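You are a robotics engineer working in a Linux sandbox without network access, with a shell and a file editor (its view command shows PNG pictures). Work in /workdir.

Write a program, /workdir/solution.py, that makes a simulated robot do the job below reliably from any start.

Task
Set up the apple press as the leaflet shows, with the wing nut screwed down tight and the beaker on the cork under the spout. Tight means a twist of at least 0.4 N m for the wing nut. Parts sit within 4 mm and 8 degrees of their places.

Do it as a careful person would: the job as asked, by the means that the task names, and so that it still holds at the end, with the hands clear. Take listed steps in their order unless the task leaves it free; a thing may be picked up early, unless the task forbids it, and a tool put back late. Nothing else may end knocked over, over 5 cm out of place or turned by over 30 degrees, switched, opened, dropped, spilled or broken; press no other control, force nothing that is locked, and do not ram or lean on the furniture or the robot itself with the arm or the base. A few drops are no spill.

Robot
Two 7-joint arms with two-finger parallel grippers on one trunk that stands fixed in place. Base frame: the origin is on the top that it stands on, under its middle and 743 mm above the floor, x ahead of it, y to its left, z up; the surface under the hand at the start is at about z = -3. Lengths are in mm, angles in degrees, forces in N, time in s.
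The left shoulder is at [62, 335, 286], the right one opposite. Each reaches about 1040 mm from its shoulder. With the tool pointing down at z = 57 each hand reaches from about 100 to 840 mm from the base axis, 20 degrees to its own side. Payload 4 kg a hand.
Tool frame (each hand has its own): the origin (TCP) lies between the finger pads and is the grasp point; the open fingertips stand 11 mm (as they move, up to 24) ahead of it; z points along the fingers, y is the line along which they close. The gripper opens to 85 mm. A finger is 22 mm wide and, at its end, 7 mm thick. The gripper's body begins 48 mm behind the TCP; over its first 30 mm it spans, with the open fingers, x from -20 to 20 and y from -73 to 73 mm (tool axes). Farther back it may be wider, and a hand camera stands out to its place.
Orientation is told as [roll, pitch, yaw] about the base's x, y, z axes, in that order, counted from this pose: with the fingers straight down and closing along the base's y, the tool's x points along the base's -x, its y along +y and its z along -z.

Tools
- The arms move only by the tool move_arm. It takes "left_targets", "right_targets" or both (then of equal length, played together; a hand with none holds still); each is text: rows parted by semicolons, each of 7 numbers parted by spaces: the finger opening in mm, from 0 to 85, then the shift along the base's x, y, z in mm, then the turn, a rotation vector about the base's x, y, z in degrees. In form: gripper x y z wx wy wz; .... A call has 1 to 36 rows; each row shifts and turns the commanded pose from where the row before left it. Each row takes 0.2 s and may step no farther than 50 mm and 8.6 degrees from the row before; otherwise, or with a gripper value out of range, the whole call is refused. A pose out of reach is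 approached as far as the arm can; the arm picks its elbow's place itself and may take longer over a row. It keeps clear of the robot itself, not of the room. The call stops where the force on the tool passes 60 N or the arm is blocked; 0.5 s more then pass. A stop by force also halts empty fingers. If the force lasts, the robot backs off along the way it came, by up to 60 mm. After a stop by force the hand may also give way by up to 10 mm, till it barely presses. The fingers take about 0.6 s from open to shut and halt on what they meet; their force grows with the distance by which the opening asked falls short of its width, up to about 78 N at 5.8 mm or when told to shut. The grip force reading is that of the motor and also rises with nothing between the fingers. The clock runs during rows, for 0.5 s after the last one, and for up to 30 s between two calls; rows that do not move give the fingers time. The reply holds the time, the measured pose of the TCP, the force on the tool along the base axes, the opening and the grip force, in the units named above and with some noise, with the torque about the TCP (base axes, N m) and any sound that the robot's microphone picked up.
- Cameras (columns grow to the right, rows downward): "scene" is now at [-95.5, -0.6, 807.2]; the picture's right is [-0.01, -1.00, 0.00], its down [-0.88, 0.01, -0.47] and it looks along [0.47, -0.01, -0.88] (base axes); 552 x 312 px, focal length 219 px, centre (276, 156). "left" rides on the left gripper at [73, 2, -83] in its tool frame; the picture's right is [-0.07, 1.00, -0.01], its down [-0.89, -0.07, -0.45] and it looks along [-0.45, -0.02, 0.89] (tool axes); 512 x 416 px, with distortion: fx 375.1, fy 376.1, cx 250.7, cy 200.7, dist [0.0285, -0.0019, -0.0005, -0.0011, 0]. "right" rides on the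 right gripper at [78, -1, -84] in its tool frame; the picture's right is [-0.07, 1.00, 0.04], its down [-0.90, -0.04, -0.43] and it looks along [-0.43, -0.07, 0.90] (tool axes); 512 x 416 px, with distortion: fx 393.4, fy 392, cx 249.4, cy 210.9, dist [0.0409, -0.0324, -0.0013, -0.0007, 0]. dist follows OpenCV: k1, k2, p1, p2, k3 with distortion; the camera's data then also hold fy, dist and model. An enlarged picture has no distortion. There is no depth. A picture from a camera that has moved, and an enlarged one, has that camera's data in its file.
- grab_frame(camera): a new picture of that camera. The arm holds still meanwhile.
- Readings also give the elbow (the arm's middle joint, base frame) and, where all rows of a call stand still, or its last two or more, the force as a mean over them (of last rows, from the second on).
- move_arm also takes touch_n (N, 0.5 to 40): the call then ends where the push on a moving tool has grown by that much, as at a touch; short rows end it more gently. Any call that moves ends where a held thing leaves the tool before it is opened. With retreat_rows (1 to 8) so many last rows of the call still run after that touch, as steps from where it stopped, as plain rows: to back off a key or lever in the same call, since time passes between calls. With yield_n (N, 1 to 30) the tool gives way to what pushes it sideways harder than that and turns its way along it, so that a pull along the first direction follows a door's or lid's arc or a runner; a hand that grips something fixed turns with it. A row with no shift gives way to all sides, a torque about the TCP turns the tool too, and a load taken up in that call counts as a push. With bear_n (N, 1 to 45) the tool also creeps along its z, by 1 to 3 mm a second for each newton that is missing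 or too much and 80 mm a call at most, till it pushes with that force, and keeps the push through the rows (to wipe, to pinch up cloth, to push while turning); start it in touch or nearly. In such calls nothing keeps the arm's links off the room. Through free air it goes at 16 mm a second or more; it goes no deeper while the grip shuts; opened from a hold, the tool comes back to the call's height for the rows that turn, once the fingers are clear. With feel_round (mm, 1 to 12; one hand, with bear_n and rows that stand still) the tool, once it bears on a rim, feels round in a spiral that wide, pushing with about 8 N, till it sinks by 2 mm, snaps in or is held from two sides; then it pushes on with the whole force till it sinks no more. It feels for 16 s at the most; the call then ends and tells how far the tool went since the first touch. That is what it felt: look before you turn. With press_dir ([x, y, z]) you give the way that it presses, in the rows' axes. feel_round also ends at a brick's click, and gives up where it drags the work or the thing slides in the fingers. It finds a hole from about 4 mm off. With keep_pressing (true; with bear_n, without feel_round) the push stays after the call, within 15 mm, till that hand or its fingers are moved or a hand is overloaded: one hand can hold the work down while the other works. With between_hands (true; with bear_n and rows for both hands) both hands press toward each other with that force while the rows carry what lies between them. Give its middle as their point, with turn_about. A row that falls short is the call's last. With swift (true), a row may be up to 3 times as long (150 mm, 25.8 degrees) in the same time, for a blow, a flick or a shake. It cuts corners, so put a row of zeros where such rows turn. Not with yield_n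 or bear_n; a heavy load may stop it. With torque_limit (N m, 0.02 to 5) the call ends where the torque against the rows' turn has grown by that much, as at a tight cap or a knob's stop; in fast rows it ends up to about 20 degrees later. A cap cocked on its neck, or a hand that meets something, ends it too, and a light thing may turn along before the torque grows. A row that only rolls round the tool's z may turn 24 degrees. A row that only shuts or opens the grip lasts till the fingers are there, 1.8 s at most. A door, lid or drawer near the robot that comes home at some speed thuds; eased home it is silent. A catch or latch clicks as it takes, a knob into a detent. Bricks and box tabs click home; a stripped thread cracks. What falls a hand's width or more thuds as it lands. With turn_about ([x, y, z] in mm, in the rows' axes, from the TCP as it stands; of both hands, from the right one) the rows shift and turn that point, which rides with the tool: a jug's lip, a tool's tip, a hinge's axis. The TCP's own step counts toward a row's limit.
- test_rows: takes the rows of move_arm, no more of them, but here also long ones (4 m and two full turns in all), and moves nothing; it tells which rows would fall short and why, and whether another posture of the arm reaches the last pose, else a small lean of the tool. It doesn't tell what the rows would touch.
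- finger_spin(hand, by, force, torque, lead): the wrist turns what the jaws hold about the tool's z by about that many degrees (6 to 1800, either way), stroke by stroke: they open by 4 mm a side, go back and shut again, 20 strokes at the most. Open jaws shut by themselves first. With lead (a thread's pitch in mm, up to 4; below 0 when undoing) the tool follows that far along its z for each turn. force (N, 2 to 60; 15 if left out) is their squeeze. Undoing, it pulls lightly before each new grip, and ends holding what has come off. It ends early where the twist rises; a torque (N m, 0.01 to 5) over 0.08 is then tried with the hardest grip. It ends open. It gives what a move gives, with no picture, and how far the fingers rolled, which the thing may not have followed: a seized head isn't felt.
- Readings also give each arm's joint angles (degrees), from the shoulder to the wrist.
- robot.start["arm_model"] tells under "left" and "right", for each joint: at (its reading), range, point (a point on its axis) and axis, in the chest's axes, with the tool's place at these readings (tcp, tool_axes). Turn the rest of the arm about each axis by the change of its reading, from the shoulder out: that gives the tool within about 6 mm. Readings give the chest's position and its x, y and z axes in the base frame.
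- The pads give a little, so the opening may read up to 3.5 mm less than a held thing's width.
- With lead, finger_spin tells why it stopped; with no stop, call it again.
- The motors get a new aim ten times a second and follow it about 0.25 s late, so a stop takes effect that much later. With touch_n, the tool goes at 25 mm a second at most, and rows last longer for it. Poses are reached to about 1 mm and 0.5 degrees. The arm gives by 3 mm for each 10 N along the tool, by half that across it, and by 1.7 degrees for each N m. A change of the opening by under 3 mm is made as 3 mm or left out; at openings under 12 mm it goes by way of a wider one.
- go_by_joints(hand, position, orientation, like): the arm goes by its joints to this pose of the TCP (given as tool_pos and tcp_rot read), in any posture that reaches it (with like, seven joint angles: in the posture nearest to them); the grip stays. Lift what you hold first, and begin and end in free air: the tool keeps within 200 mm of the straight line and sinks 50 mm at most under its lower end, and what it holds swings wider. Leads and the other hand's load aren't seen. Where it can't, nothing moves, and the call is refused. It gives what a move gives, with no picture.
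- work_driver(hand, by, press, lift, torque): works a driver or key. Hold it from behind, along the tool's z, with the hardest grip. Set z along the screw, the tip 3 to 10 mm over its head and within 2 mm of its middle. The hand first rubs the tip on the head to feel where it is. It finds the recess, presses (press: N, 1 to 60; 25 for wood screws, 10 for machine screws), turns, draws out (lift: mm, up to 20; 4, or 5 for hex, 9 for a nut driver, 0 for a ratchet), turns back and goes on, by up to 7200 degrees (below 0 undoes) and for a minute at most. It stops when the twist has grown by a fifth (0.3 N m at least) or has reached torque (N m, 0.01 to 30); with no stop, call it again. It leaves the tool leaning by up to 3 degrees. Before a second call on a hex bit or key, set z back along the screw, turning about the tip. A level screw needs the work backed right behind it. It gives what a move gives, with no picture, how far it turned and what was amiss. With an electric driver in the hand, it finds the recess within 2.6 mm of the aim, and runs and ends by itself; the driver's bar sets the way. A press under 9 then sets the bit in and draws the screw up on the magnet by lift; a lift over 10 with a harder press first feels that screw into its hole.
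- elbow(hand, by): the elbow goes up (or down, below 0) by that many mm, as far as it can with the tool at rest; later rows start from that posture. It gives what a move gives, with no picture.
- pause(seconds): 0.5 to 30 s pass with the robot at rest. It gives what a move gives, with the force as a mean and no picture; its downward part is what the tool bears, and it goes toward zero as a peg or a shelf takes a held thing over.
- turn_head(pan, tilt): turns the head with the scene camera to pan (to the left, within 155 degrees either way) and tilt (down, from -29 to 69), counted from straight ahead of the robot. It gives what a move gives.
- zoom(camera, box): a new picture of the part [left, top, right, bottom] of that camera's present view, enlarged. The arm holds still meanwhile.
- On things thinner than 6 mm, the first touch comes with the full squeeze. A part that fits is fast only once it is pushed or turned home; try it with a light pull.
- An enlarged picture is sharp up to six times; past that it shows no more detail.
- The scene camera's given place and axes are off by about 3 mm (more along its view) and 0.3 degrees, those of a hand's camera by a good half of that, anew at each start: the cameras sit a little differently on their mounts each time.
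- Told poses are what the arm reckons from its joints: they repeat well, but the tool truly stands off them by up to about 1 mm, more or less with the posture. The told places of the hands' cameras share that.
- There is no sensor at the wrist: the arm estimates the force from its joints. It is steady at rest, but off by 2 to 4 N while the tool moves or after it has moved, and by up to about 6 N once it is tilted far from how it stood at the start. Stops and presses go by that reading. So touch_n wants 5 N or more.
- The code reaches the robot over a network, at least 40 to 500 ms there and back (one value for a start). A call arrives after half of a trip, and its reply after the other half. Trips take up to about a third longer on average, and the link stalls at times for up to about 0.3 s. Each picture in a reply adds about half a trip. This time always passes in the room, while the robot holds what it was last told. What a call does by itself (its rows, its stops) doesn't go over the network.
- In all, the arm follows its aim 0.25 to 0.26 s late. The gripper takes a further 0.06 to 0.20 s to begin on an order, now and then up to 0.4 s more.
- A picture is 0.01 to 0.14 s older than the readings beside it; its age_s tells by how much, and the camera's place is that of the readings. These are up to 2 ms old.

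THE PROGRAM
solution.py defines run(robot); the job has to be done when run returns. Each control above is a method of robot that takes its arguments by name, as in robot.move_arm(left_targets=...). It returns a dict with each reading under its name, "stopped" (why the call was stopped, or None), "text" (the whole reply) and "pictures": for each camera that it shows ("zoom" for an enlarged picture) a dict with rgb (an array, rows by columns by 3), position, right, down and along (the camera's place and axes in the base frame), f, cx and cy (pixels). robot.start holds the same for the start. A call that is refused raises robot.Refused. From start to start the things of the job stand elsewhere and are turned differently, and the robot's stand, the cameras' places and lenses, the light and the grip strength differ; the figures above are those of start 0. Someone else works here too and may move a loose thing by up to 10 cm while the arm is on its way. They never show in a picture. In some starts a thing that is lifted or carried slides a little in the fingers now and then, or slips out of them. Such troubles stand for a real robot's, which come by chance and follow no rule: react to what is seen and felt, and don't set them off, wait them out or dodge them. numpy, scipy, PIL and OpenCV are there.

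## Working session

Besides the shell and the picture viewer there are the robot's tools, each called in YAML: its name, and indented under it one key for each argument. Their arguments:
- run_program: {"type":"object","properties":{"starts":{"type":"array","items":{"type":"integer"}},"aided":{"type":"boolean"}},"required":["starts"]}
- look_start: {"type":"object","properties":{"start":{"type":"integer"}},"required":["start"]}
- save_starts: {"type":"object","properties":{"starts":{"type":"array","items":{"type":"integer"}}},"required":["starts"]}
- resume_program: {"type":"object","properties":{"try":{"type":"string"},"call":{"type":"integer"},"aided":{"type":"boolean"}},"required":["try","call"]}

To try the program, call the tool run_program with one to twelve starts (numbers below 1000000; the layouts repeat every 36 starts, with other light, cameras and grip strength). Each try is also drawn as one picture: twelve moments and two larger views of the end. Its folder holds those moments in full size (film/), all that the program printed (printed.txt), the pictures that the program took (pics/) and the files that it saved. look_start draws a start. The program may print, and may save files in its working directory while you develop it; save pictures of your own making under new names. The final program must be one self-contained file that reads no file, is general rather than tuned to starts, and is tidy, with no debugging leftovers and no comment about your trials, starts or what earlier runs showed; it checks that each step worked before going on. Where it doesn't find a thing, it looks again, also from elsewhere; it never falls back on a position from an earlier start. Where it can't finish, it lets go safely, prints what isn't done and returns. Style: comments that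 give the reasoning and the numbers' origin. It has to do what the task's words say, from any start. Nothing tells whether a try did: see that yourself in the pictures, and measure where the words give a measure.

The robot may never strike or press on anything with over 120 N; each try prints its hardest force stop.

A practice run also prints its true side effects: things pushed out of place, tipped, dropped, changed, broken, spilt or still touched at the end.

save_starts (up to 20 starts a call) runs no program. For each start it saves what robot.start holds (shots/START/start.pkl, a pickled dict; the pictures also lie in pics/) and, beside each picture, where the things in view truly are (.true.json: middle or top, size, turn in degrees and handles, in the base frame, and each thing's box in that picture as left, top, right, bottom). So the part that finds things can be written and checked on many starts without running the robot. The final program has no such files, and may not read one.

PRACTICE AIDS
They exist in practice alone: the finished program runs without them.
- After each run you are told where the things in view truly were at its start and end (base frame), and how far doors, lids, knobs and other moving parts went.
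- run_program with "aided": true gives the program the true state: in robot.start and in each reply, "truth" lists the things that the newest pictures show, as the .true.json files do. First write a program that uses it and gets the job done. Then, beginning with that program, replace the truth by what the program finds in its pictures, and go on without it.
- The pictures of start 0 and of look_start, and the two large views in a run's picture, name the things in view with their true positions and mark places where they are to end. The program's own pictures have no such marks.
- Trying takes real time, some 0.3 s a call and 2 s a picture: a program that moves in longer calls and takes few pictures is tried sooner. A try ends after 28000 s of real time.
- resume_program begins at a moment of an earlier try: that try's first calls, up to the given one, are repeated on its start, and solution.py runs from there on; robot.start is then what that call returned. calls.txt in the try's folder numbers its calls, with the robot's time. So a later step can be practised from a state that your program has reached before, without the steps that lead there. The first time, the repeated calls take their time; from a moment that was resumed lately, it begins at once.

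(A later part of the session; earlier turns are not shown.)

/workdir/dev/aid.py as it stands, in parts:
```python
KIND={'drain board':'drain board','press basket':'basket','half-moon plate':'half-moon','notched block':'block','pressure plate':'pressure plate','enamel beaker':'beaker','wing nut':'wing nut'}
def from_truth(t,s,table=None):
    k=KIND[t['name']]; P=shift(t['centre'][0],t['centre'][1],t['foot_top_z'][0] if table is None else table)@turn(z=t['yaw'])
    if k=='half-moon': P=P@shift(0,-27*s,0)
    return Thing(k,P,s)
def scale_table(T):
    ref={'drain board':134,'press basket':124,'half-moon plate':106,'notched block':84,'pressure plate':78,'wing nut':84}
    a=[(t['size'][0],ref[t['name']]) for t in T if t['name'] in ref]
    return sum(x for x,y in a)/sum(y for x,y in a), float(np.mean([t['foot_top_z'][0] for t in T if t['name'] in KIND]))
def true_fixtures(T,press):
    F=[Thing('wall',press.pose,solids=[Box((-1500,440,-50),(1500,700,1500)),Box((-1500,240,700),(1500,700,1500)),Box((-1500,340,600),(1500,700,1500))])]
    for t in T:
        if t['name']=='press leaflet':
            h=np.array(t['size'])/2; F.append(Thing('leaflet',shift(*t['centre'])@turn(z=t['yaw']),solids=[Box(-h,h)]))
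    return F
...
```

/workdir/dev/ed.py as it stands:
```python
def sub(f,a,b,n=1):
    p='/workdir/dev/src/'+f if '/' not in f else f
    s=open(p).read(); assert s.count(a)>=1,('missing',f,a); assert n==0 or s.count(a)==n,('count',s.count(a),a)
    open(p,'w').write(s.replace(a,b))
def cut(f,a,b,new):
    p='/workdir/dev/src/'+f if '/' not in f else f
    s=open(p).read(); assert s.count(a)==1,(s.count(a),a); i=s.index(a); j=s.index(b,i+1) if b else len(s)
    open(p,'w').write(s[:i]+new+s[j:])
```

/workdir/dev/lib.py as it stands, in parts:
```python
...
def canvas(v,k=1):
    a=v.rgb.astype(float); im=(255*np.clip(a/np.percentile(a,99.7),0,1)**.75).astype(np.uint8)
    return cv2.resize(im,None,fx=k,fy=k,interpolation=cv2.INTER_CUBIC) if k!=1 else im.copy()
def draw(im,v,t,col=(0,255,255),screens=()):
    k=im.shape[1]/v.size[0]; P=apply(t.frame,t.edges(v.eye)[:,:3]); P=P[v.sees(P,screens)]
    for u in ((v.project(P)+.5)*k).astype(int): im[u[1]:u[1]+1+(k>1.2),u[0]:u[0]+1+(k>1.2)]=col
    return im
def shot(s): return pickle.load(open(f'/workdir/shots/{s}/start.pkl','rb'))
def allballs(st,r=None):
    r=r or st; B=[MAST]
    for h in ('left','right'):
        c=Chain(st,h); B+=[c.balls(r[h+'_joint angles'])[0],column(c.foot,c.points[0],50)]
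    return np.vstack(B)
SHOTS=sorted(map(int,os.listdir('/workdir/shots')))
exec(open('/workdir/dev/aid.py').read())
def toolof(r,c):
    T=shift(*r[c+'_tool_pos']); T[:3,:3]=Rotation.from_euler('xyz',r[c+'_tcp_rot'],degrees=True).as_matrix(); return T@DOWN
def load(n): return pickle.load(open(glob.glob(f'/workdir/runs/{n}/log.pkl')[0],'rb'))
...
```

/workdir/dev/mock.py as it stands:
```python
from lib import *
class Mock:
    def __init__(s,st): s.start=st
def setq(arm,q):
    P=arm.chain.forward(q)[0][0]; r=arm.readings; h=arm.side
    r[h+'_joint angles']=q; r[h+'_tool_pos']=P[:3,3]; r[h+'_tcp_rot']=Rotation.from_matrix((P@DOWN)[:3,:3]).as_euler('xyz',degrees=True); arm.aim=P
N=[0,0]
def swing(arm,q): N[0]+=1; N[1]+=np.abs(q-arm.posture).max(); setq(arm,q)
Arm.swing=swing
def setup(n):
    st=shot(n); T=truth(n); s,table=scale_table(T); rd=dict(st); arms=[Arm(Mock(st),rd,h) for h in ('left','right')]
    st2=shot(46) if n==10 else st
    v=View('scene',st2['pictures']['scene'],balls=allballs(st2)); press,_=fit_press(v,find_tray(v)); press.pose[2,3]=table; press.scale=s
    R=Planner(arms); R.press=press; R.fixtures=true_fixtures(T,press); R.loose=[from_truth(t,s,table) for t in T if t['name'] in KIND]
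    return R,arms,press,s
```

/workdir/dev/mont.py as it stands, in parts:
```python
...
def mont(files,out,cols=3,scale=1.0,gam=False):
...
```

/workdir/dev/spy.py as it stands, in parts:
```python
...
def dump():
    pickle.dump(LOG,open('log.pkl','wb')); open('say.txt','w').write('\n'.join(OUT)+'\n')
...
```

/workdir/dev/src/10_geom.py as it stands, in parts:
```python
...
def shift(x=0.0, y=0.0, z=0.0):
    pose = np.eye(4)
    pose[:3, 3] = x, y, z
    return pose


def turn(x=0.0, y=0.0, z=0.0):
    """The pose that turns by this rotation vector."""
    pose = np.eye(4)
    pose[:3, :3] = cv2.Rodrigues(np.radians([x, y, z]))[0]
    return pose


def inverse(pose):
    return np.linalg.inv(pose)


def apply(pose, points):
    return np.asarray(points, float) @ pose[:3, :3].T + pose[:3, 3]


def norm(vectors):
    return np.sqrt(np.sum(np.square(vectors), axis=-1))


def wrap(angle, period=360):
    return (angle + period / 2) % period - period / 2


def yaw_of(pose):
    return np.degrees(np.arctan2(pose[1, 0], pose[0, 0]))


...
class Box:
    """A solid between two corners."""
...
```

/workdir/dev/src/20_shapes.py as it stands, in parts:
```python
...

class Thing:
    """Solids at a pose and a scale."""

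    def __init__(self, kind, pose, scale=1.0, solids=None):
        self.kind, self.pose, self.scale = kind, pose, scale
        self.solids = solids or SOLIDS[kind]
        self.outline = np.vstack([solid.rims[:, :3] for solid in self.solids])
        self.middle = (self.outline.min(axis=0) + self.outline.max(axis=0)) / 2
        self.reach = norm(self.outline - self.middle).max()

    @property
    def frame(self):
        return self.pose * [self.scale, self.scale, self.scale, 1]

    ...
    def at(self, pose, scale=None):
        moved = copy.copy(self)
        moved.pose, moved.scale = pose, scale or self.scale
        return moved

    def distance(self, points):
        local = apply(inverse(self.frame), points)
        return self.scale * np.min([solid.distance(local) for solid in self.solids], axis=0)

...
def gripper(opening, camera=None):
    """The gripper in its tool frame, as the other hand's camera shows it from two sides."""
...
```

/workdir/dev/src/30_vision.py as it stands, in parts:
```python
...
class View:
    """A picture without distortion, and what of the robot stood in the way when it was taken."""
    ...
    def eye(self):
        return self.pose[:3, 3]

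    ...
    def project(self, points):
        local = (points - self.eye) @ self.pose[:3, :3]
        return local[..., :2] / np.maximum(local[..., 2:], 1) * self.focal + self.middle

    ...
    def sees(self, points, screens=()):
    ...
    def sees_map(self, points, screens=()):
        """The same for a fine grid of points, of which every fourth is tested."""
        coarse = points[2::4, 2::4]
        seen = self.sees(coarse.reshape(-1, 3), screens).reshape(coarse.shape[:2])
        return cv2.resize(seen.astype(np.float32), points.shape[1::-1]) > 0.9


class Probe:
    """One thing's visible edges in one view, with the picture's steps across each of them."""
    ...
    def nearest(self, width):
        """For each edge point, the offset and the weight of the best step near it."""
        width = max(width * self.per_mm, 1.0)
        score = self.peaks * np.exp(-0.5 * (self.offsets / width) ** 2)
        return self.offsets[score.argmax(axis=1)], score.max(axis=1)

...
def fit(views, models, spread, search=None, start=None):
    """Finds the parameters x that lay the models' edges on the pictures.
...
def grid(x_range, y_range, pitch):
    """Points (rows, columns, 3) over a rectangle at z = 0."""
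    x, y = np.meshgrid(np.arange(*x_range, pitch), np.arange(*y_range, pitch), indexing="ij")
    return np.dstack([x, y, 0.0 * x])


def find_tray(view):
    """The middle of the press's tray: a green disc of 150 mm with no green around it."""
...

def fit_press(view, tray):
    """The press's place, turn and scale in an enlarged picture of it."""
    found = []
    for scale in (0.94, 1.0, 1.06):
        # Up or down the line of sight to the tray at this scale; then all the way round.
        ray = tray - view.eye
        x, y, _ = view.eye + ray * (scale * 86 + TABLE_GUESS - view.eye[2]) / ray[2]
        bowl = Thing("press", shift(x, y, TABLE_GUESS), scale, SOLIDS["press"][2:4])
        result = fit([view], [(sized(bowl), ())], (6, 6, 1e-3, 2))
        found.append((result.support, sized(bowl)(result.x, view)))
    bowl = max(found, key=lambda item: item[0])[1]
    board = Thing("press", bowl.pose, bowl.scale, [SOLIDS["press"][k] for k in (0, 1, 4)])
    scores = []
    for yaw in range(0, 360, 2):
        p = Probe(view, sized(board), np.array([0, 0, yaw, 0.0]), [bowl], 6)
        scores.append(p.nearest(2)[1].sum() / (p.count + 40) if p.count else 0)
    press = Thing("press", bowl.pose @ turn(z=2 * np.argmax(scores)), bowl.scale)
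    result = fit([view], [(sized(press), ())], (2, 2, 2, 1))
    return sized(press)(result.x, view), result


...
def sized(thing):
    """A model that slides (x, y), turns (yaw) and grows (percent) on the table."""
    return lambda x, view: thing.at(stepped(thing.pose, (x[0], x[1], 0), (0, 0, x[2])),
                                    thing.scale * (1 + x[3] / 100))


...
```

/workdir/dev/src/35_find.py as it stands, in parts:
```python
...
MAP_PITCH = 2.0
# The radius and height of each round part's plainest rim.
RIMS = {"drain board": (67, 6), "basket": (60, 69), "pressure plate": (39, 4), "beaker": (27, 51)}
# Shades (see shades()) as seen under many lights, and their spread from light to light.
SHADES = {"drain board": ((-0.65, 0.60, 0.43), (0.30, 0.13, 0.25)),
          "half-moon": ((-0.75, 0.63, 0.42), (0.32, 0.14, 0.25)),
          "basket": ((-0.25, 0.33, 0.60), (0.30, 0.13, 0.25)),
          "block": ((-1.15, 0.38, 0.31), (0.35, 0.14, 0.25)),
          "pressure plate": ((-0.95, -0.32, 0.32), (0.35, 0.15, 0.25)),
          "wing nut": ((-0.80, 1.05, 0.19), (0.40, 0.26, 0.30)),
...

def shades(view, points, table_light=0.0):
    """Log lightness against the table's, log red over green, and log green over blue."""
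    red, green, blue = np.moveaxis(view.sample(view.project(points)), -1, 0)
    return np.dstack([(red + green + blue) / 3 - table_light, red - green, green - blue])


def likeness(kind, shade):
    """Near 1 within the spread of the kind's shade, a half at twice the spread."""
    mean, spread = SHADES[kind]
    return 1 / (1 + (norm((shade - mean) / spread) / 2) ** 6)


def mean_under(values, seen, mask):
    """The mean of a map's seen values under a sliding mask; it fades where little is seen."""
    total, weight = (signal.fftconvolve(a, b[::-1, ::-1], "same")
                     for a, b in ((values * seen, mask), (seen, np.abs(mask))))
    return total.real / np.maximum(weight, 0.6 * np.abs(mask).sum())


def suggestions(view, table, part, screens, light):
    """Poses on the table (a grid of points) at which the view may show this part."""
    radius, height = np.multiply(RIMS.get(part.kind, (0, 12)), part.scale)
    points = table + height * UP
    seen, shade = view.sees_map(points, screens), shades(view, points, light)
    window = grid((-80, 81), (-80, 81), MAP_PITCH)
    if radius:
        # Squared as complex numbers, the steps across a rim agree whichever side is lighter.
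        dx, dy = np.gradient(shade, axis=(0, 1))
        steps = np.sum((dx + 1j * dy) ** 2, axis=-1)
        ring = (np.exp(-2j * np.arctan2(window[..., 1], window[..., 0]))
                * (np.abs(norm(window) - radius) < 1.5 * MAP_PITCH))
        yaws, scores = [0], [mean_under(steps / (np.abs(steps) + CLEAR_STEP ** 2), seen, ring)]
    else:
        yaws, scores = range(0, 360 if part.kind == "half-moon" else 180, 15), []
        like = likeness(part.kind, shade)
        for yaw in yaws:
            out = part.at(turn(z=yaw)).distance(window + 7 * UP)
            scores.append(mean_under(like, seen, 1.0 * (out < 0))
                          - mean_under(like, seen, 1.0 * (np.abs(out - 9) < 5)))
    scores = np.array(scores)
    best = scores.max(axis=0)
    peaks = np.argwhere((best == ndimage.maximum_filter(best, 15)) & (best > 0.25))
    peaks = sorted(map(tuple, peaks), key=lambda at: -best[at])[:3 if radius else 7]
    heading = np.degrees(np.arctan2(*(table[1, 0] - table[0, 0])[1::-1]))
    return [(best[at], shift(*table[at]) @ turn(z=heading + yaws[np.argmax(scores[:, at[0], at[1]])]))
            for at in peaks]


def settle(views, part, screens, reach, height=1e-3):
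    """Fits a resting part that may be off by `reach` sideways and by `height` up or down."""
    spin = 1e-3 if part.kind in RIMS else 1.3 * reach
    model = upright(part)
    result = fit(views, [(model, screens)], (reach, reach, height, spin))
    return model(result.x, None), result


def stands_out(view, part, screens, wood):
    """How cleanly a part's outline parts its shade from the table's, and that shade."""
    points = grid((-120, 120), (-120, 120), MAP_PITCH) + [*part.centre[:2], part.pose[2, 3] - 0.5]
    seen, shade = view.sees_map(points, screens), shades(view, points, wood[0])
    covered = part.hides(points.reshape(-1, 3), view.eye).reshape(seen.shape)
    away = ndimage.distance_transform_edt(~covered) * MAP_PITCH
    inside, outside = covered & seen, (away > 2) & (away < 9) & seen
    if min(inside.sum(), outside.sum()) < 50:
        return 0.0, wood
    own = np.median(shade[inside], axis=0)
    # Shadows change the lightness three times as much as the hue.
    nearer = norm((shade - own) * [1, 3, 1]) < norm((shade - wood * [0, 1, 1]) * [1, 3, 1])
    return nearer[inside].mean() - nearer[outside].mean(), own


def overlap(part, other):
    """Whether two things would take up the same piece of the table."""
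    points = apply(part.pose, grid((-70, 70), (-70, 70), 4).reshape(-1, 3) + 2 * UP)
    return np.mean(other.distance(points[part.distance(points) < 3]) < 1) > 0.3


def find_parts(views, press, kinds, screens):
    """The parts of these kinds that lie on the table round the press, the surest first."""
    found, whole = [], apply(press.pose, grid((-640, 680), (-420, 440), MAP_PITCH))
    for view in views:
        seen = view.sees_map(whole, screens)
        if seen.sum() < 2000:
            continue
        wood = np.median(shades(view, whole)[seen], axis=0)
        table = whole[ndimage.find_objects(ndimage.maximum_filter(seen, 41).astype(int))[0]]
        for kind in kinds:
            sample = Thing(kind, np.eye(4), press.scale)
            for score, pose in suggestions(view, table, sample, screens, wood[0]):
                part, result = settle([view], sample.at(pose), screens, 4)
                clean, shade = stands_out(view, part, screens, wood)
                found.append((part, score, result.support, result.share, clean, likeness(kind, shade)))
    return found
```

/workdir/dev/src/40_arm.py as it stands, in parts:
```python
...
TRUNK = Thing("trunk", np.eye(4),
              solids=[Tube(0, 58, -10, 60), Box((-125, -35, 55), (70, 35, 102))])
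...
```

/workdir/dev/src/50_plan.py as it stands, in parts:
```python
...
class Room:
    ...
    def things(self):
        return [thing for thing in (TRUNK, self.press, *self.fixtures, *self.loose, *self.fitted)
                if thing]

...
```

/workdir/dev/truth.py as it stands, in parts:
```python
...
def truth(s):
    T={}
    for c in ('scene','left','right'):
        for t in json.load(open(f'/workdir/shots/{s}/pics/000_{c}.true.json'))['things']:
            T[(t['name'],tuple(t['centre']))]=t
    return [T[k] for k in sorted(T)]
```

View /tmp/a.png

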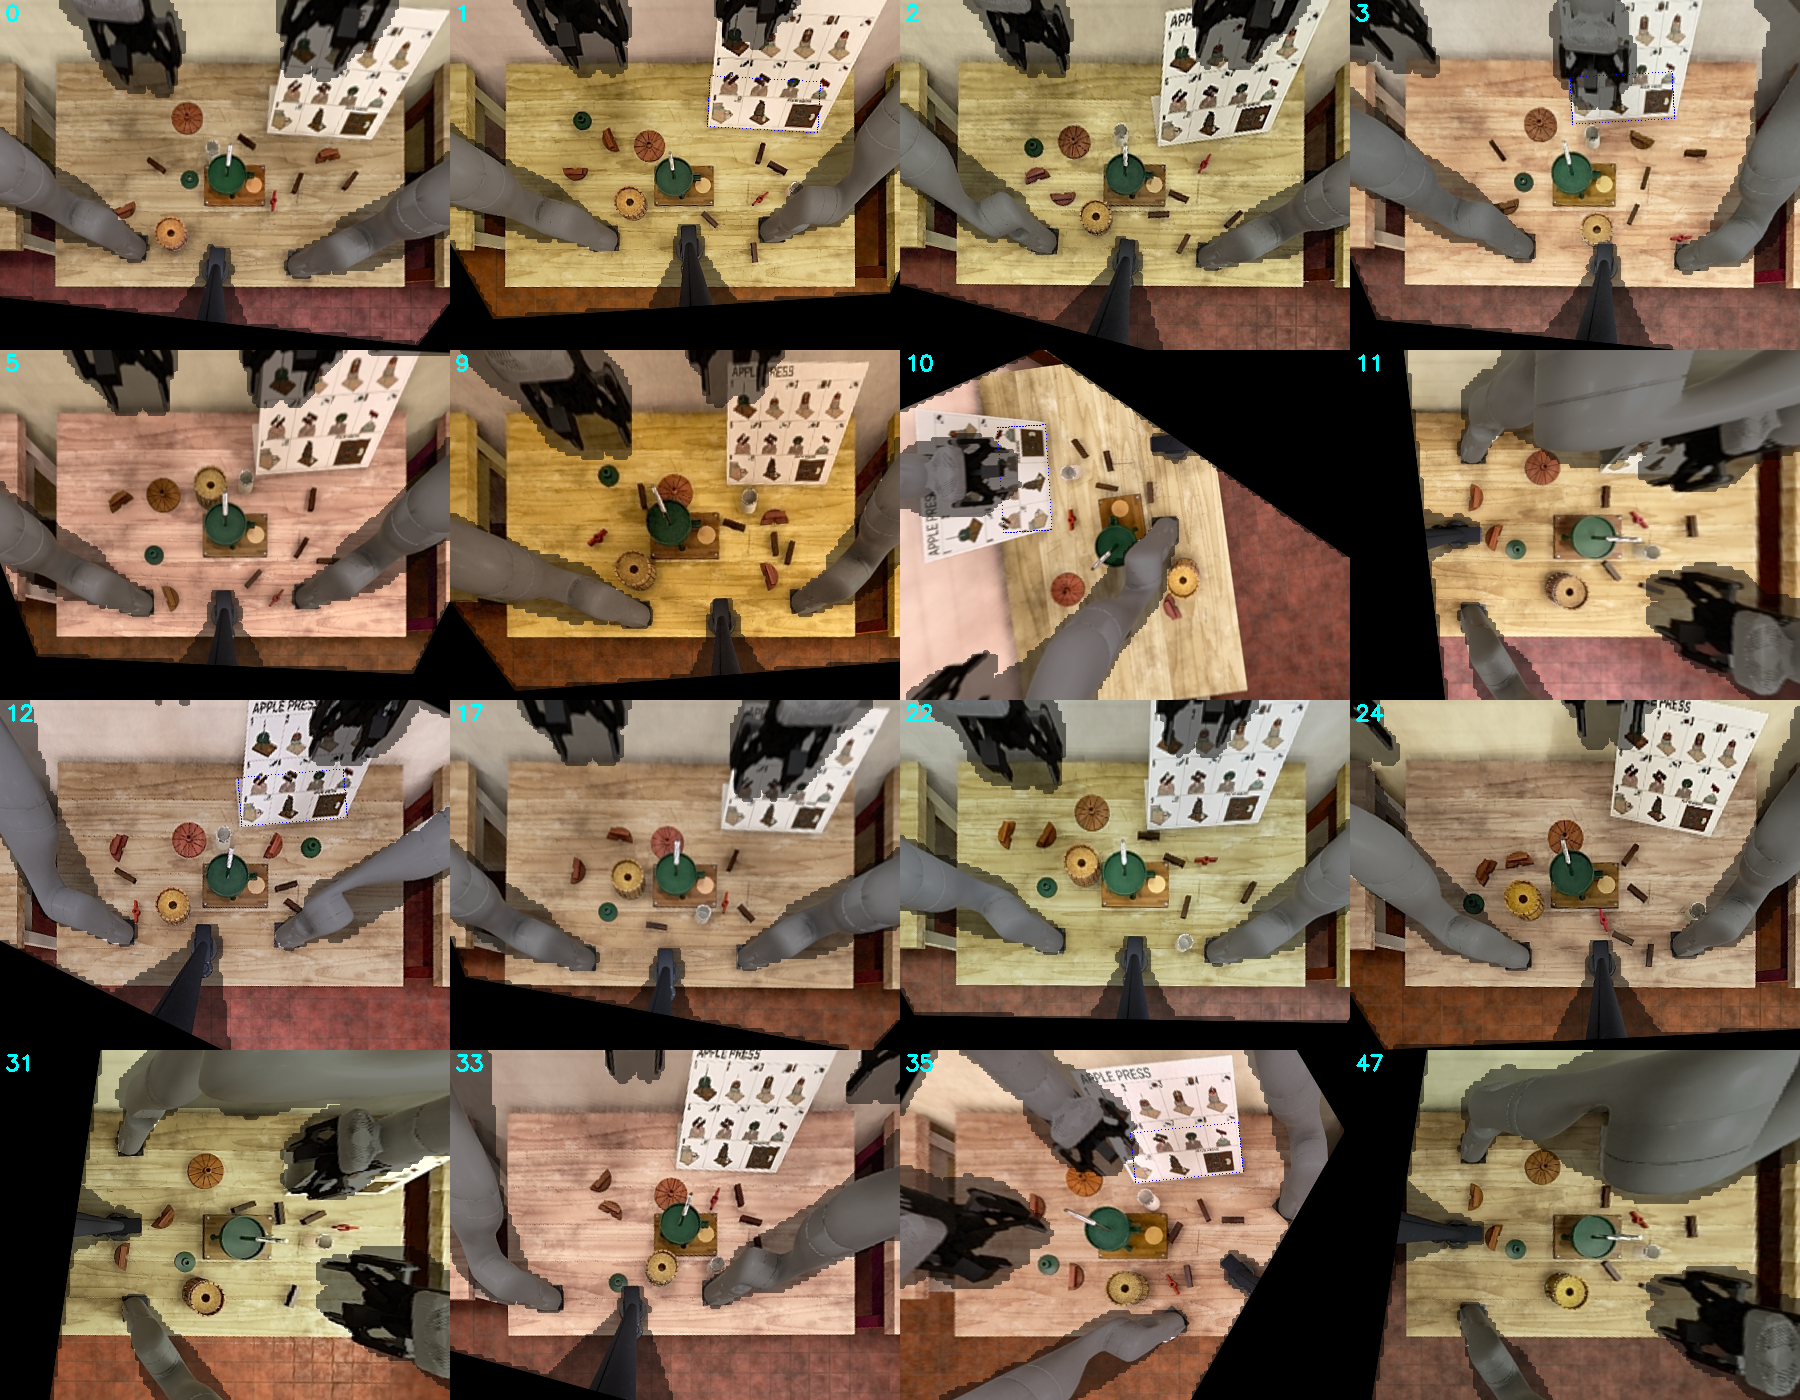

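```bash
cd /workdir/dev && python3 - <<'E'
from ed import *
sub('20_shapes.py','''

class Thing:''','''
# The press is bolted square to its bench, so the bench is told in the press's frame. Behind
# it are the wall and a shelf on brackets; to both sides stand benches with other things.
BENCH = Box((-675, -395, -1), (715, 500, 0))
SURROUNDINGS = [Box((-1500, 500, -50), (1500, 700, 1500)), Box((-1500, 290, 710), (1500, 700, 1500)),
                Box((-1500, 380, 600), (1500, 700, 1500)),
                Box((-1500, -400, -50), (-890, 500, 300)), Box((930, -400, -50), (1500, 500, 300))]
# The leaflet is an A3 sheet that leans back; the thick slab takes in the easel behind it.
SHEET, EASEL = Box((-211, 0, 0), (211, 1, 298)), Box((-214, -3, 0), (214, 170, 301))
SHEET_LEAN = 27


class Thing:''')
sub('30_vision.py','def fit_press(view, tray):\n    """The press\'s place, turn and scale in an enlarged picture of it."""','def fit_press(view, wide, tray):\n    """The press\'s place, turn and scale, from an enlarged picture and one of the whole bench."""')
cut('30_vision.py','    scores = []\n    for yaw in range(0, 360, 2)','    press = Thing("press", bowl','''    bench = Thing("bench", bowl.pose, solids=[BENCH])
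    scores = []
    for yaw in range(0, 360, 2):
        probes = [(Probe(picture, sized(thing), np.array([0, 0, yaw, 0.0]), [bowl], 3 * slack), slack)
                  for picture, thing, slack in ((view, board, 2), (wide, bench, 6))]
        scores.append(sum(p.nearest(slack)[1].sum() / (p.count + 40)
                          for p, slack in probes if p.count))
''')
sub('35_find.py','"basket": (60, 69)','"basket": (15.5, 54)')
sub('35_find.py',"plainest rim.","plainest rim; the basket's is the hole in the pulp.")
sub('35_find.py','''"half-moon": ((-0.75, 0.63, 0.42), (0.32, 0.14, 0.25))''','''"half-moon": ((-0.75, 0.62, 0.42), (0.34, 0.17, 0.25))''')
cut('35_find.py','def find_parts',None,'''def bench_map(press, pitch, margin=25):
    """A grid of points on the bench's top."""
    return apply(press.pose, grid(*np.c_[BENCH.low + margin, BENCH.high - margin][:2], pitch))


def find_parts(views, press, kinds, screens):
    """The parts of these kinds that lie on the bench, the surest first."""
    found, bench = [], bench_map(press, MAP_PITCH)
    for view in views:
        seen = view.sees_map(bench, screens)
        if seen.sum() < 2000:
            continue
        wood = np.median(shades(view, bench)[seen], axis=0)
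        table = bench[ndimage.find_objects(ndimage.maximum_filter(seen, 41).astype(int))[0]]
        for kind in kinds:
            sample = Thing(kind, np.eye(4), press.scale)
            for score, pose in suggestions(view, table, sample, screens, wood[0]):
                part, result = settle([view], sample.at(pose), screens, 2 if kind in RIMS else 4)
                clean, shade = stands_out(view, part, screens, wood)
                found.append((result.support * np.sqrt(result.share) * likeness(kind, shade)
                              * (score if kind == "basket" else clean), part))
    parts = []
    for merit, part in sorted(found, key=lambda each: -each[0]):
        if merit > 0.3 and not any(overlap(part, other) or overlap(other, part)
                                    for other in [*parts, *screens]):
            parts.append(part)
            part.dbg = merit
    return parts


def find_leaflet(view, press):
    """The leaflet, by the foot of its sheet: paper has far more blue in it than wood."""
    points = bench_map(press, 4)
    seen = view.sees_map(points, [press])
    if not seen.any():
        return None
    blue = view.sample(view.project(points))[..., 2]
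    paper = np.clip((blue - np.percentile(blue[seen], 35) - 0.1) / 0.15, 0, 1)
    best = 0, None
    for yaw in range(-24, 25, 3):
        x, y, _ = np.moveaxis(apply(turn(z=-yaw), grid((-300, 301), (-200, 201), 4)), -1, 0)
        beyond = np.abs(x) - SHEET.high[0] * press.scale
        score = sum(weight * mean_under(paper, seen, 1.0 * mask) for weight, mask in (
            (1.0, (beyond < 0) & (y > 0) & (y < 20)), (-0.6, (beyond < 0) & (y < 0) & (y > -20)),
            (-0.4, (np.abs(beyond - 30) < 20) & (y > 0) & (y < 30))))
        pose = shift(*points.reshape(-1, 3)[score.argmax()]) @ turn(z=yaw_of(press.pose) + yaw)
        best = max(best, (score.max(), pose @ turn(x=-SHEET_LEAN)), key=lambda each: each[0])
    if best[0] < 0.2:
        return None
    model = sized(Thing("leaflet", best[1], press.scale, [SHEET]))
    result = fit([view], [(model, [press])], (8, 4, 1.5, 0.5))
    sheet = model(result.x, view)
    t = Thing("leaflet", sheet.pose, sheet.scale, [EASEL]); t.dbg = best[0], result.support, result.share
    return t
''')
sub('35_find.py','''    return np.mean(other.distance(points[part.distance(points) < 3]) < 1) > 0.3''','''    points = points[part.distance(points) < 3]
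    return np.sum(other.distance(points) < 1) > 0.3 * len(points)''')
sub('/workdir/dev/aid.py',"solids=[Box((-1500,440,-50),(1500,700,1500)),Box((-1500,240,700),(1500,700,1500)),Box((-1500,340,600),(1500,700,1500))]","solids=SURROUNDINGS")
sub('/workdir/dev/aid.py',"F.append(Thing('leaflet',shift(*t['centre'])@turn(z=t['yaw']),solids=[Box(-h,h)]))","F.append(Thing('leaflet',shift(*t['centre'])@turn(z=yaw_of(press.pose)+wrap(t['yaw']-yaw_of(press.pose),90))@shift(0,-min(h[:2]),-h[2])@turn(x=-SHEET_LEAN),max(h)/211,[EASEL]))")
sub('/workdir/dev/mock.py',"fit_press(v,find_tray(v))","fit_press(v,v,find_tray(v))")
sub('/workdir/dev/mock.py',"shot(46) if n==10 else st","st")
E
cat > t5.py <<'E'
from mock import *
ims=[]; C={}
for n in SHOTS:
    st=shot(n); T=truth(n); s,table=scale_table(T)
    v=View('scene',st['pictures']['scene'],balls=allballs(st),hands=[TRUNK]); tr=find_tray(v)
    press,r=fit_press(v,v,tr); press.pose[2,3]=table; press.scale=s
    f=find_leaflet(v,press); lf=true_fixtures(T,press)[1:]; C[n]=(press.pose,s,f and (f.pose,f.scale,f.dbg))
    print(n,'%.0f'%yaw_of(press.pose),f and np.array(f.dbg),f and apply(inverse(press.pose),f.pose[:3,3])[:2].round(), *([apply(inverse(lf[0].pose),f.pose[:3,3]).round(),'%.1f %.3f %.3f'%(wrap(yaw_of(f.pose)-yaw_of(lf[0].pose)),f.scale/s,lf[0].scale/s)] if lf and f else []),end=' | ')
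    if n in (0,3,10,11,17,31,35,46,47):
        im=canvas(v)
        if f: draw(im,v,Thing('l',f.pose,f.scale,[SHEET]),(255,0,0))
        draw(im,v,press); ims.append(im)
pickle.dump(C,open('presses.pkl','wb'))
mont(ims,'/tmp/a.png',3)
E
cat > t3.py <<'E'
from lib import *
for n in map(int,sys.argv[1:]):
    L=load(f'011_start{n}'); st=L['start']; B=allballs(st); T=truth(n); s,table=scale_table(T)
    parts=[from_truth(t,s,table) for t in T if t['name'] in KIND]; w=View('scene',st['pictures']['scene'],balls=B,hands=[TRUNK])
    z=[View(c,p,balls=B) for nm,c,p,r in L['pics'] if nm=='press'][0]; press,_=fit_press(z,w,find_tray(z))
    press.scale=s; press.pose[2,3]=table; lf=find_leaflet(w,press)
    for tag in ('tile','wide'):
        V=[View(c,p,balls=B if c=='scene' else None,hands=[TRUNK] if c=='scene' else [gripper(30).at(toolof(r,c))]) for nm,c,p,r in L['pics'] if nm==tag]
        t0=time.time(); F=find_parts(V,press,list(SHADES),[press]+[lf]*bool(lf)); out=[]; left=list(parts)
        for f in F:
            m=[p for p in left if p.kind==f.kind and norm(p.centre-f.centre)<14]
            if m: left.remove(m[0])
            e=m and f.kind not in RIMS and wrap(yaw_of(f.pose)-yaw_of(m[0].pose),360 if f.kind=='half-moon' else 180)
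            out.append(('%s%.0f'%(f.kind[:2],100*f.dbg)+(' yaw%.0f'%e if abs(e)>4 else '')) if m else '**%s%.0f**'%(f.kind[:2],100*f.dbg))
        print(n,tag,*out[-5:],*[(p.kind,round(max(v.sees(p.points,[press]).mean() for v in V),1)) for p in left if tag=='tile' or max(v.sees(p.points,[press]).mean() for v in V)>.6])
E
export OMP_NUM_THREADS=1 OPENBLAS_NUM_THREADS=1; python3 t3.py 0 1 2 3 4 5 6 7 8 9 10 11 > /tmp/o1 2>&1 & python3 t5.py; wait; echo; cat /tmp/o1
```

```text
0 -84 [0.89 0.46 0.44] [ 551. -377.] | 1 -93 [0.92 0.51 0.83] [275. -96.] [ -57. -296. -150.] 3.5 1.004 1.130 | 2 -85 [0.86 0.42 0.97] [ 308. -112.] | 3 -86 [0.78 0.48 0.83] [ 546. -365.] [ 316. -578. -294.] 3.2 1.000 0.981 | 4 -94 [0.79 0.4  0.8 ] [ 560. -362.] [ 217. -524. -266.] 9.6 1.001 1.000 | 5 -92 [0.83 0.72 0.51] [347. 263.] | 6 -83 [0.9 0.4 0.9] [-418. -374.] | 7 -84 [0.8  0.6  0.86] [384. 243.] [ 4. -2. -1.] -0.4 1.004 1.044 | 8 -87 [0.76 0.42 0.6 ] [-570. -389.] [-688. -636. -325.] 5.6 1.003 0.941 | 9 -95 [1.   0.52 0.87] [ 480. -374.] | 10 -85 [0.92 0.34 0.79] [-505.  -92.] [-752. -381. -193.] 4.5 1.005 1.000 | 11 -0 [0.74 0.47 0.64] [  68. -373.] | 12 -89 [0.87 0.35 0.63] [-446. -367.] [-773. -506. -259.] -5.6 0.993 0.979 | 13 -90 [0.8  0.36 0.78] [-471. -378.] | 14 -83 [0.82 0.45 0.87] [-408. -373.] | 15 -95 [0.93 0.41 0.74] [-427. -378.] | 16 -87 [0.83 0.65 0.64] [383. 186.] | 17 -91 [0.8  0.48 0.66] [-474. -394.] | 18 -84 [0.78 0.4  0.34] [ 636. -380.] | 19 -83 [0.96 0.42 0.81] [-439. -370.] [-880. -460. -233.] -8.5 1.005 0.966 | 20 -84 [0.78 0.42 1.  ] [-464. -377.] [-855. -499. -254.] -4.7 0.997 1.037 | 21 -94 [0.77 0.4  0.91] [ 543. -376.] [ 270. -583. -297.] 5.0 1.003 0.923 | 22 -86 [0.92 0.5  0.89] [-199.  -94.] | 23 -88 [0.99 0.4  0.83] [ 497. -378.] [ 245. -561. -286.] -2.3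 1.008 0.905 | 24 -94 [0.84 0.49 0.61] [-488. -387.] | 25 -92 [0.79 0.57 0.82] [-138.   -3.] | 26 -97 [0.82 0.36 1.  ] [ 563. -363.] [  94. -429. -219.] 3.5 1.000 1.040 | 27 -88 [0.77 0.44 0.39] [ 532. -363.] | 28 -92 [0.81 0.41 0.79] [ 562. -359.] [ 199. -577. -294.] 0.2 0.999 0.996 | 29 -89 [0.75 0.49 0.98] [205. -99.] [-139. -295. -151.] 4.1 1.000 1.004 | 30 -91 [0.85 0.54 0.98] [-177.  -95.] | 31 -2 [0.92 0.32 0.32] [-561. -367.] | 32 -93 [0.86 0.82 0.77] [309. 242.] | 33 -92 [0.97 0.54 0.64] [-431. -366.] | 34 -86 [0.88 0.72 0.76] [373. 190.] [ 2. -3. -1.] 0.3 1.008 1.008 | 35 -135 [0.88 0.46 0.99] [-407. -374.] [-723. -486. -248.] -7.2 0.997 0.971 | 36 -84 [0.84 0.37 0.81] [-463. -365.] | 37 -93 [0.9  0.54 0.84] [260. -97.] [ -70. -298. -151.] 2.8 1.008 1.130 | 38 -85 [0.84 0.39 0.66] [ 614. -385.] [ 185. -537. -274.] -11.0 0.992 1.099 | 39 -86 [0.8  0.46 0.84] [ 558. -381.] [ 331. -595. -303.] 5.2 0.999 0.981 | 46 -86 [0.86 0.49 0.49] [-429.  -94.] [-681. -373. -189.] 4.3 1.011 1.000 | 47 0 [0.76 0.54 0.63] [  69. -369.] | 72 -84 [0.82 0.53 1.  ] [-149. -100.] | 73 -94 [0.87 0.51 0.75] [350. -78.] [  15. -281. -143.] -0.0 1.006 1.130 | 82 -86 [0.78 0.51 0.82] [ 149. -377.] [ -88. -587. -298.] 9.3 1.003 1.000 | 83 0 [0.75 0.55 0.6 ] [ 113. -374.] | 1000 -92 [0.8  0.6  0.87] [-152.  -10.] | 1001 -89 [0.74 0.45 0.84] [250. 234.] [-109.    4.    2.] 3.4 1.010 1.004 | 1002 -92 [0.85 0.36 0.87] [ 556. -353.] [ 316. -554. -283.] 6.7 1.003 1.079 | 1003 -2 [0.75 0.68 0.57] [ 155. -376.] | 1004 -93 [0.83 0.59 0.87] [-158.   -6.] | 1005 -92 [0.83 0.34 1.  ] [ 560. -380.] [ 382. -562. -287.] 6.9 0.999 0.964 | 1006 -86 [0.84 0.72 0.83] [375. 194.] [-1.  8.  5.] -0.1 1.013 1.008 | 1007 -135 [0.91 0.47 0.96] [-567.  -96.] [-856. -221. -113.] -5.8 1.000 0.971 | 1008 -84 [0.83 0.51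 1.  ] [-148.  -99.] | 1009 -93 [0.8  0.53 0.83] [-143.   10.] [-485. -219. -111.] 3.0 1.000 1.130 | 
0 tile bl68 bl64 ba64 wi59 bl56
0 wide bl73 dr72 bl64 **bl35** **bl31** ('block', np.float64(1.0))
1 tile ha85 pr81 dr76 bl73 ba64 ('beaker', np.float64(0.6)) ('block', np.float64(1.0)) ('block', np.float64(1.0)) ('wing nut', np.float64(1.0))
1 wide pr74 dr73 **bl50** **bl50** **bl32** ('block', np.float64(0.8))
2 tile ha78 pr77 dr75 ba69 be68 ('block', np.float64(1.0)) ('block', np.float64(1.0)) ('wing nut', np.float64(1.0))
2 wide be72 dr65 pr64 **bl40** ('block', np.float64(1.0)) ('wing nut', np.float64(1.0))
3 tile bl70 ha63 ba54 **bl38** ha34 ('wing nut', np.float64(1.0))
3 wide dr73 bl70 pr64 bl59 **bl35** ('half-moon', np.float64(1.0))
4 tile wi69 bl68 be64 ba63 **bl33**
4 wide pr81 wi74 ba66 dr64 bl52
5 tile pr68 bl60 be58 dr58 ba54 ('half-moon', np.float64(1.0)) ('block', np.float64(1.0))
5 wide bl68 ba67 bl62 dr61 **bl41**
6 tile wi76 bl75 bl75 dr70 bl68 ('half-moon', np.float64(1.0)) ('basket', np.float64(1.0))
6 wide dr75 bl74 bl71 bl61 **bl35**
7 tile bl72 bl66 ba62 ha60 dr55
7 wide pr75 bl66 dr65 bl59 be51 ('half-moon', np.float64(1.0))
8 tile bl71 ba65 bl62 **bl37** **bl34** ('block', np.float64(0.9))
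8 wide ha72 bl67 bl67 **bl43** **bl32**
9 tile bl64 ba62 dr59 bl56 be44 ('half-moon', np.float64(1.0)) ('block', np.float64(1.0)) ('block', np.float64(1.0))
9 wide bl66 bl65 wi58 pr57 ba53
10 tile bl62 ba62 bl60 bl60 **bl45** ('half-moon', np.float64(0.0)) ('pressure plate', np.float64(0.0))
10 wide bl72 be69 bl55 bl41 ha30
11 tile dr69 pr68 bl67 be62 wi62 ('block', np.float64(1.0)) ('block', np.float64(0.3)) ('basket', np.float64(1.0))
11 wide dr65 wi61 bl49 pr34 be34 ('block', np.float64(0.9)) ('basket', np.float64(1.0))
```

View /tmp/a.png

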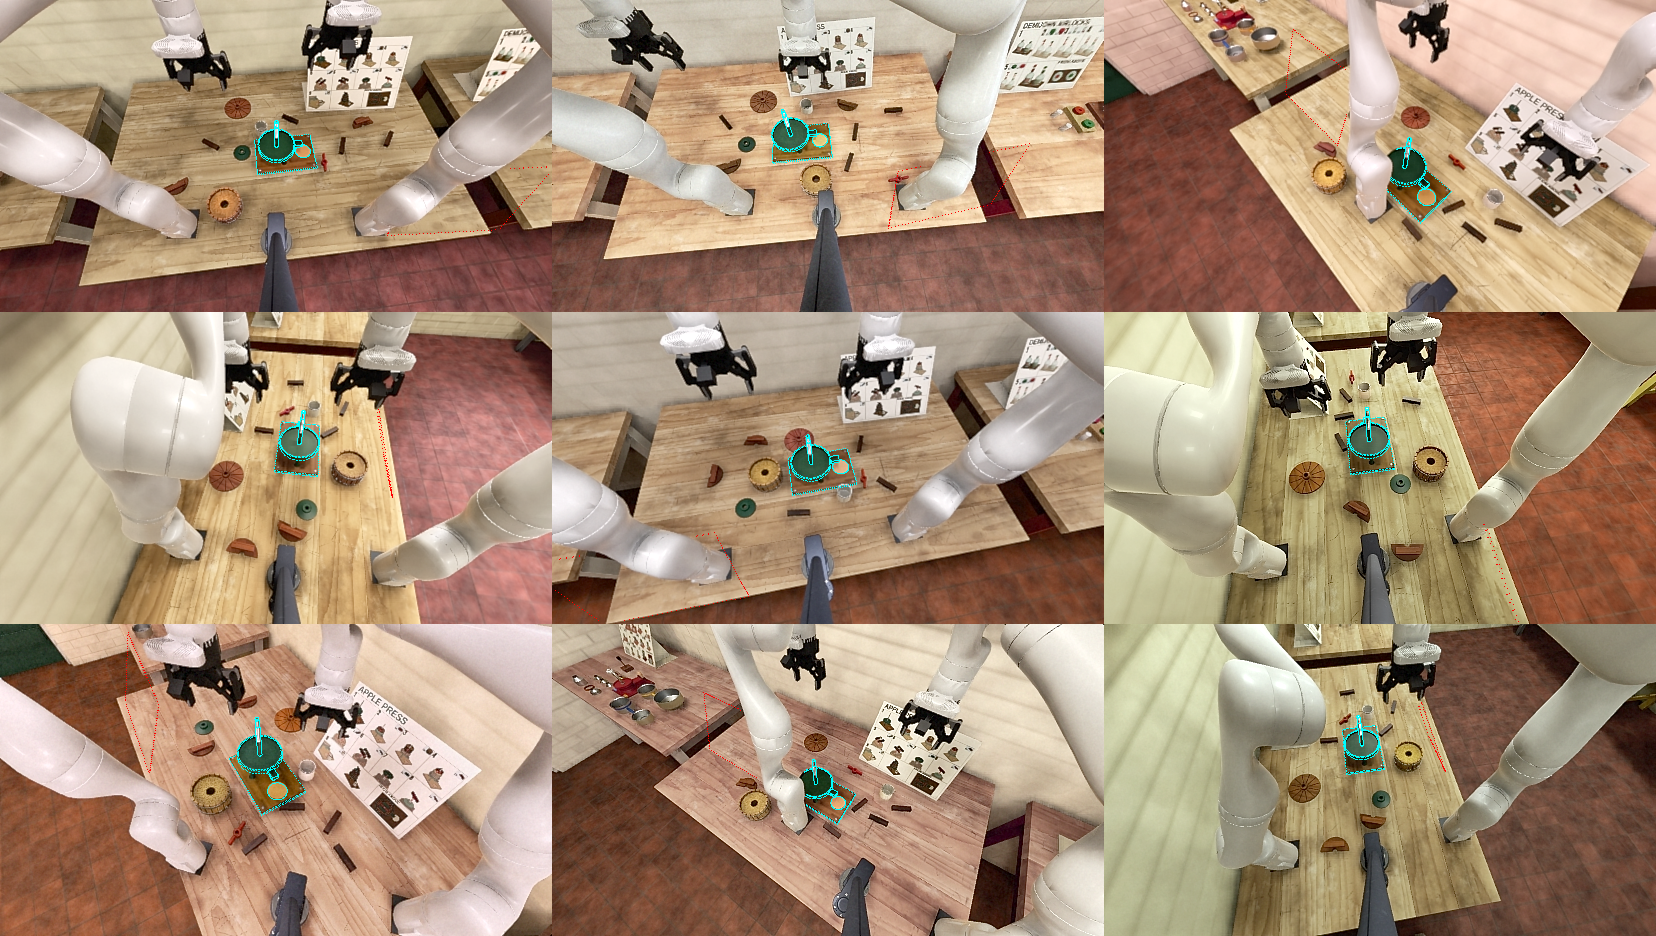

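```bash
cd /workdir/dev && python3 - <<'E'
from ed import *
cut('35_find.py','def find_leaflet',None,'''def find_leaflet(view, press):
    """The leaflet behind the press, by the foot of its sheet: paper is bluer than wood."""
    points = bench_map(press, 4)
    seen = view.sees_map(points, [press])
    if not seen.any():
        return None
    blue = view.sample(view.project(points)) @ [-1, 0, 1.3]
    paper = np.clip((blue - np.percentile(blue[seen], 40) - 0.2) / 0.08, -1, 1)
    behind = apply(inverse(press.pose), points)[..., 1] > 100
    guesses = []
    for yaw, scale in itertools.product(range(-21, 22, 3), (0.94, 1.0, 1.06)):
        x, y, _ = np.moveaxis(apply(turn(z=-yaw), grid((-300, 301), (-160, 161), 4)), -1, 0)
        beyond = np.abs(x) - SHEET.high[0] * scale
        # Paper along the foot, none in front of it and none to its sides.
        score = behind * sum(weight * mean_under(paper, seen, 1.0 * mask) for weight, mask in (
            (0.5, (beyond < 0) & (y > 0) & (y < 20)), (-0.3, (beyond < 0) & (y < 0) & (y > -20)),
            (-0.2, (np.abs(beyond - 20) < 15) & (y > 0) & (y < 24))))
        pose = shift(*points.reshape(-1, 3)[score.argmax()]) @ turn(z=yaw_of(press.pose) + yaw)
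        guesses.append((score.max(), Thing("leaflet", pose @ turn(x=-SHEET_LEAN), scale, [SHEET])))
    score, sheet = max(guesses, key=lambda each: each[0])
    result = fit([view], [(sized(sheet), [press])], (8, 4, 1.5, 3))
    sheet = sized(sheet)(result.x, view)
    t = Thing("leaflet", sheet.pose, sheet.scale, [EASEL]); t.dbg = score, result.support, result.share
    return t
''')
E
sed -i "s/^    print(n,'%.0f'.*/    print(n,(100*np.array(f.dbg)).astype(int),apply(inverse(press.pose),f.pose[:3,3])[:2].astype(int), *(['E',apply(inverse(lf[0].pose),f.pose[:3,3])[:2].astype(int),'%.2f'%(f.scale\/lf[0].scale)] if lf and f else []),end=' | ')/" t5.py
export OMP_NUM_THREADS=1 OPENBLAS_NUM_THREADS=1; python3 t3.py 0 1 2 3 4 5 6 7 8 9 10 11 > /tmp/o1 2>&1 & python3 t5.py; wait; echo; sed 's/np.float64//g' /tmp/o1
```

```text
0 [83 64 66] [385 200] | 1 [71 74 79] [355 229] E [ 5 -1] 1.03 | 2 [69 77 75] [318 187] | 3 [87 87 73] [196 276] E [ 2 10] 1.02 | 4 [84 72 83] [390 230] E [17 -4] 1.03 | 5 [87 91 49] [342 263] | 6 [75 91 68] [276 272] | 7 [85 86 86] [381 244] E [2 0] 1.01 | 8 [86 88 73] [187 242] E [-5 -1] 0.99 | 9 [74 89 80] [404 211] | 10 [83 78 81] [287 272] E [7 0] 1.00 | 11 [61 95 12] [291 252] | 12 [80 92 74] [264 256] E [-13  -4] 1.00 | 13 [80 84 77] [324 228] | 14 [86 86 63] [304 267] | 15 [85 87 65] [289 245] | 16 [97 78 64] [403 188] | 17 [87 86 57] [382 223] | 18 [91 88 73] [359 139] | 19 [85 89 72] [387 244] E [10  1] 1.04 | 20 [82 88 79] [336 257] E [ 0 -4] 1.01 | 21 [83 87 78] [259 261] E [ 1 -9] 1.00 | 22 [87 83 77] [308 243] | 23 [86 89 68] [252 263] E [ 0 10] 1.02 | 24 [82 67 83] [362 235] | 25 [82 76 74] [366 237] | 26 [65 90 63] [441 115] E [0 2] 1.01 | 27 [84 95 70] [238 252] | 28 [83 93 73] [282 263] E [-4  2] 1.00 | 29 [74 83 81] [368 226] E [5 2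] 1.01 | 30 [90 87 70] [257 270] | 31 [56 55 48] [474 113] | 32 [84 97 72] [327 239] | 33 [ 83  88 100] [202 269] | 34 [90 83 76] [375 194] E [4 0] 1.01 | 35 [86 94 84] [249 233] E [-8 -5] 1.03 | 36 [83 86 66] [380 205] | 37 [70 83 79] [350 234] E [3 0] 1.01 | 38 [73 86 74] [355 197] E [9 8] 1.02 | 39 [87 88 71] [194 272] E [-2  0] 1.02 | 46 [82 83 73] [284 271] E [ 3 -1] 1.00 | 47 [44 66 39] [-620  207] | 72 [79 86 62] [381 205] | 73 [75 79 75] [350 236] E [ 2 -1] 1.02 | 82 [82 84 73] [282 269] E [-3 -4] 0.99 | 83 [88 89 16] [294 251] | 1000 [83 87 68] [289 262] | 1001 [70 47 78] [263 230] E [-95   1] 0.92 | 1002 [84 80 72] [256 262] E [  3 -12] 1.00 | 1003 [79 79 45] [431 170] | 1004 [83 79 77] [311 239] | 1005 [82 89 92] [201 267] E [0 3] 1.02 | 1006 [84 75 82] [378 196] E [ 2 10] 1.02 | 1007 [79 93 85] [249 234] E [-9 -2] 1.03 | 1008 [82 84 60] [374 201] | 1009 [58 83 78] [352 233] E [-1  5] 1.01 | 
0 tile bl68 bl65 ba64 bl64 wi59
0 wide bl73 bl73 dr72 bl66 bl62
1 tile bl74 bl74 bl73 ba64 be30
1 wide dr74 bl67 **bl54** **bl49** **bl40**
2 tile pr77 dr75 ba69 be68 **bl41**
2 wide wi68 dr65 pr64 bl40 **bl32**
3 tile bl70 bl70 ha63 ha57 ba54
3 wide dr73 bl69 pr64 bl59 ha57
4 tile bl69 wi69 bl68 bl67 ba63
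4 wide pr81 wi74 ba66 dr64 bl53
5 tile pr68 be61 bl60 dr58 ba54 ('half-moon', (1.0)) ('block', (1.0))
5 wide bl68 ba67 bl62 dr61 **bl41**
6 tile bl75 bl75 dr69 bl68 ba63
6 wide dr75 bl74 bl72 bl62 **bl38**
7 tile bl72 bl66 ba62 ha60 dr55
7 wide pr75 bl66 dr65 bl59 be51 ('half-moon', (1.0))
8 tile bl73 bl71 bl65 ba65 bl63
8 wide ha73 bl67 bl65 **bl43** **bl39**
9 tile bl64 bl63 ba62 dr60 be44
9 wide bl65 wi58 pr57 ba53 **bl32**
10 tile wi65 bl62 ba62 bl60 bl60 ('half-moon', (0.0)) ('pressure plate', (0.0))
10 wide be72 ha71 bl55 bl40 pr37
11 tile dr69 bl67 be63 wi61 ba57 ('block', (1.0)) ('block', (0.3))
11 wide wi60 ba57 bl49 pr34 be34 ('block', (0.9))
```

```bash
cd /workdir/dev && python3 - <<'E'
from ed import *
sub('35_find.py','def suggestions(view, table, part, screens, light):','def suggestions(view, table, part, screens, wood):')
sub('35_find.py','shades(view, points, light)\n    window','shades(view, points)\n    window')
sub('35_find.py','like = likeness(part.kind, shade)','like = np.clip((contrast(shade, wood) - 0.3) / 0.4, 0, 1)')
sub('35_find.py','screens, wood[0]):','screens, wood):')
sub('35_find.py','shades(view, points, wood[0])','shades(view, points)')
sub('35_find.py','''    # Shadows change the lightness three times as much as the hue.
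    nearer = norm((shade - own) * [1, 3, 1]) < norm((shade - wood * [0, 1, 1]) * [1, 3, 1])
''','''    nearer = contrast(shade, own) < contrast(shade, wood)
''')
sub('35_find.py','likeness(kind, shade)\n','likeness(kind, shade, wood)\n')
cut('35_find.py','def shades','def mean_under','''def shades(view, points):
    """Log lightness, log red over green, and log green over blue."""
    red, green, blue = np.moveaxis(view.sample(view.project(points)), -1, 0)
    return np.dstack([(red + green + blue) / 3, red - green, green - blue])


def contrast(a, b):
    """How far two shades are apart; red against green is what shadows change least."""
    return norm((a - b) * [1, 3, 1])


def likeness(kind, shade, wood):
    """Near 1 within the spread of the kind's shade, a half at three times the spread."""
    mean, spread = SHADES[kind]
    return 1 / (1 + (norm((shade - wood * [1, 0, 0] - mean) / spread) / 3) ** 4)


''')
sub('35_find.py','# Shades (see shades()) as seen under many lights, and their spread from light to light.',"# Each part's shade, its lightness counted from the bench's, and the spread from light to light.")
E
cat >> t3.py <<'E'
        for f in [f for f in F if not any(p.kind==f.kind and norm(p.centre-f.centre)<14 for p in parts)]+[p for p in left]:
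            v=max(V,key=lambda v:v.sees(f.points,[press]).mean())
            if v.sees(f.points,[press]).mean()<.3: continue
            im=draw(canvas(v),v,f,(255,0,0) if hasattr(f,'dbg') else (0,255,255)); u=v.project(f.centre); im=cv2.resize(cv2.getRectSubPix(im,(110,110),tuple(map(float,u))),None,fx=2,fy=2); cv2.putText(im,f'{n}{tag[0]}',(2,15),0,.6,(0,0,255),2); IM.append(im)
mont(IM,'/tmp/a.png',7)
E
sed -i '1a IM=[]' t3.py
export OMP_NUM_THREADS=1 OPENBLAS_NUM_THREADS=1; python3 t3.py 0 1 2 3 4 5 6 7 8 9 10 11 | sed 's/np.float64//g' | grep '[(*]'
```

```text
0 wide bl73 dr72 bl66 bl62 **bl40**
1 wide ha74 pr74 dr74 bl67 **bl61**
4 wide wi75 ba66 dr64 **bl59** bl53
5 wide ba67 dr65 bl63 **bl55** **bl47**
6 tile bl75 bl74 dr71 bl68 ba63 ('block', (1.0))
6 wide wi81 dr76 bl66 bl63 ha34 yaw21 ('block', (1.0))
7 tile wi73 bl72 bl66 ba62 dr55 ('half-moon', (1.0))
7 wide pr75 bl70 dr65 bl56 be51 ('half-moon', (1.0))
8 wide dr78 bl75 ha73 bl69 **bl44**
9 tile bl66 bl63 dr62 ba62 **ha31** ('block', (1.0))
9 wide dr72 bl65 wi58 pr57 ba53 ('block', (1.0))
10 tile bl63 ba62 bl60 bl60 **bl36** ('half-moon', (0.0)) ('pressure plate', (0.0))
11 tile dr69 bl67 be63 wi61 ba57 ('block', (1.0)) ('block', (0.3))
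```

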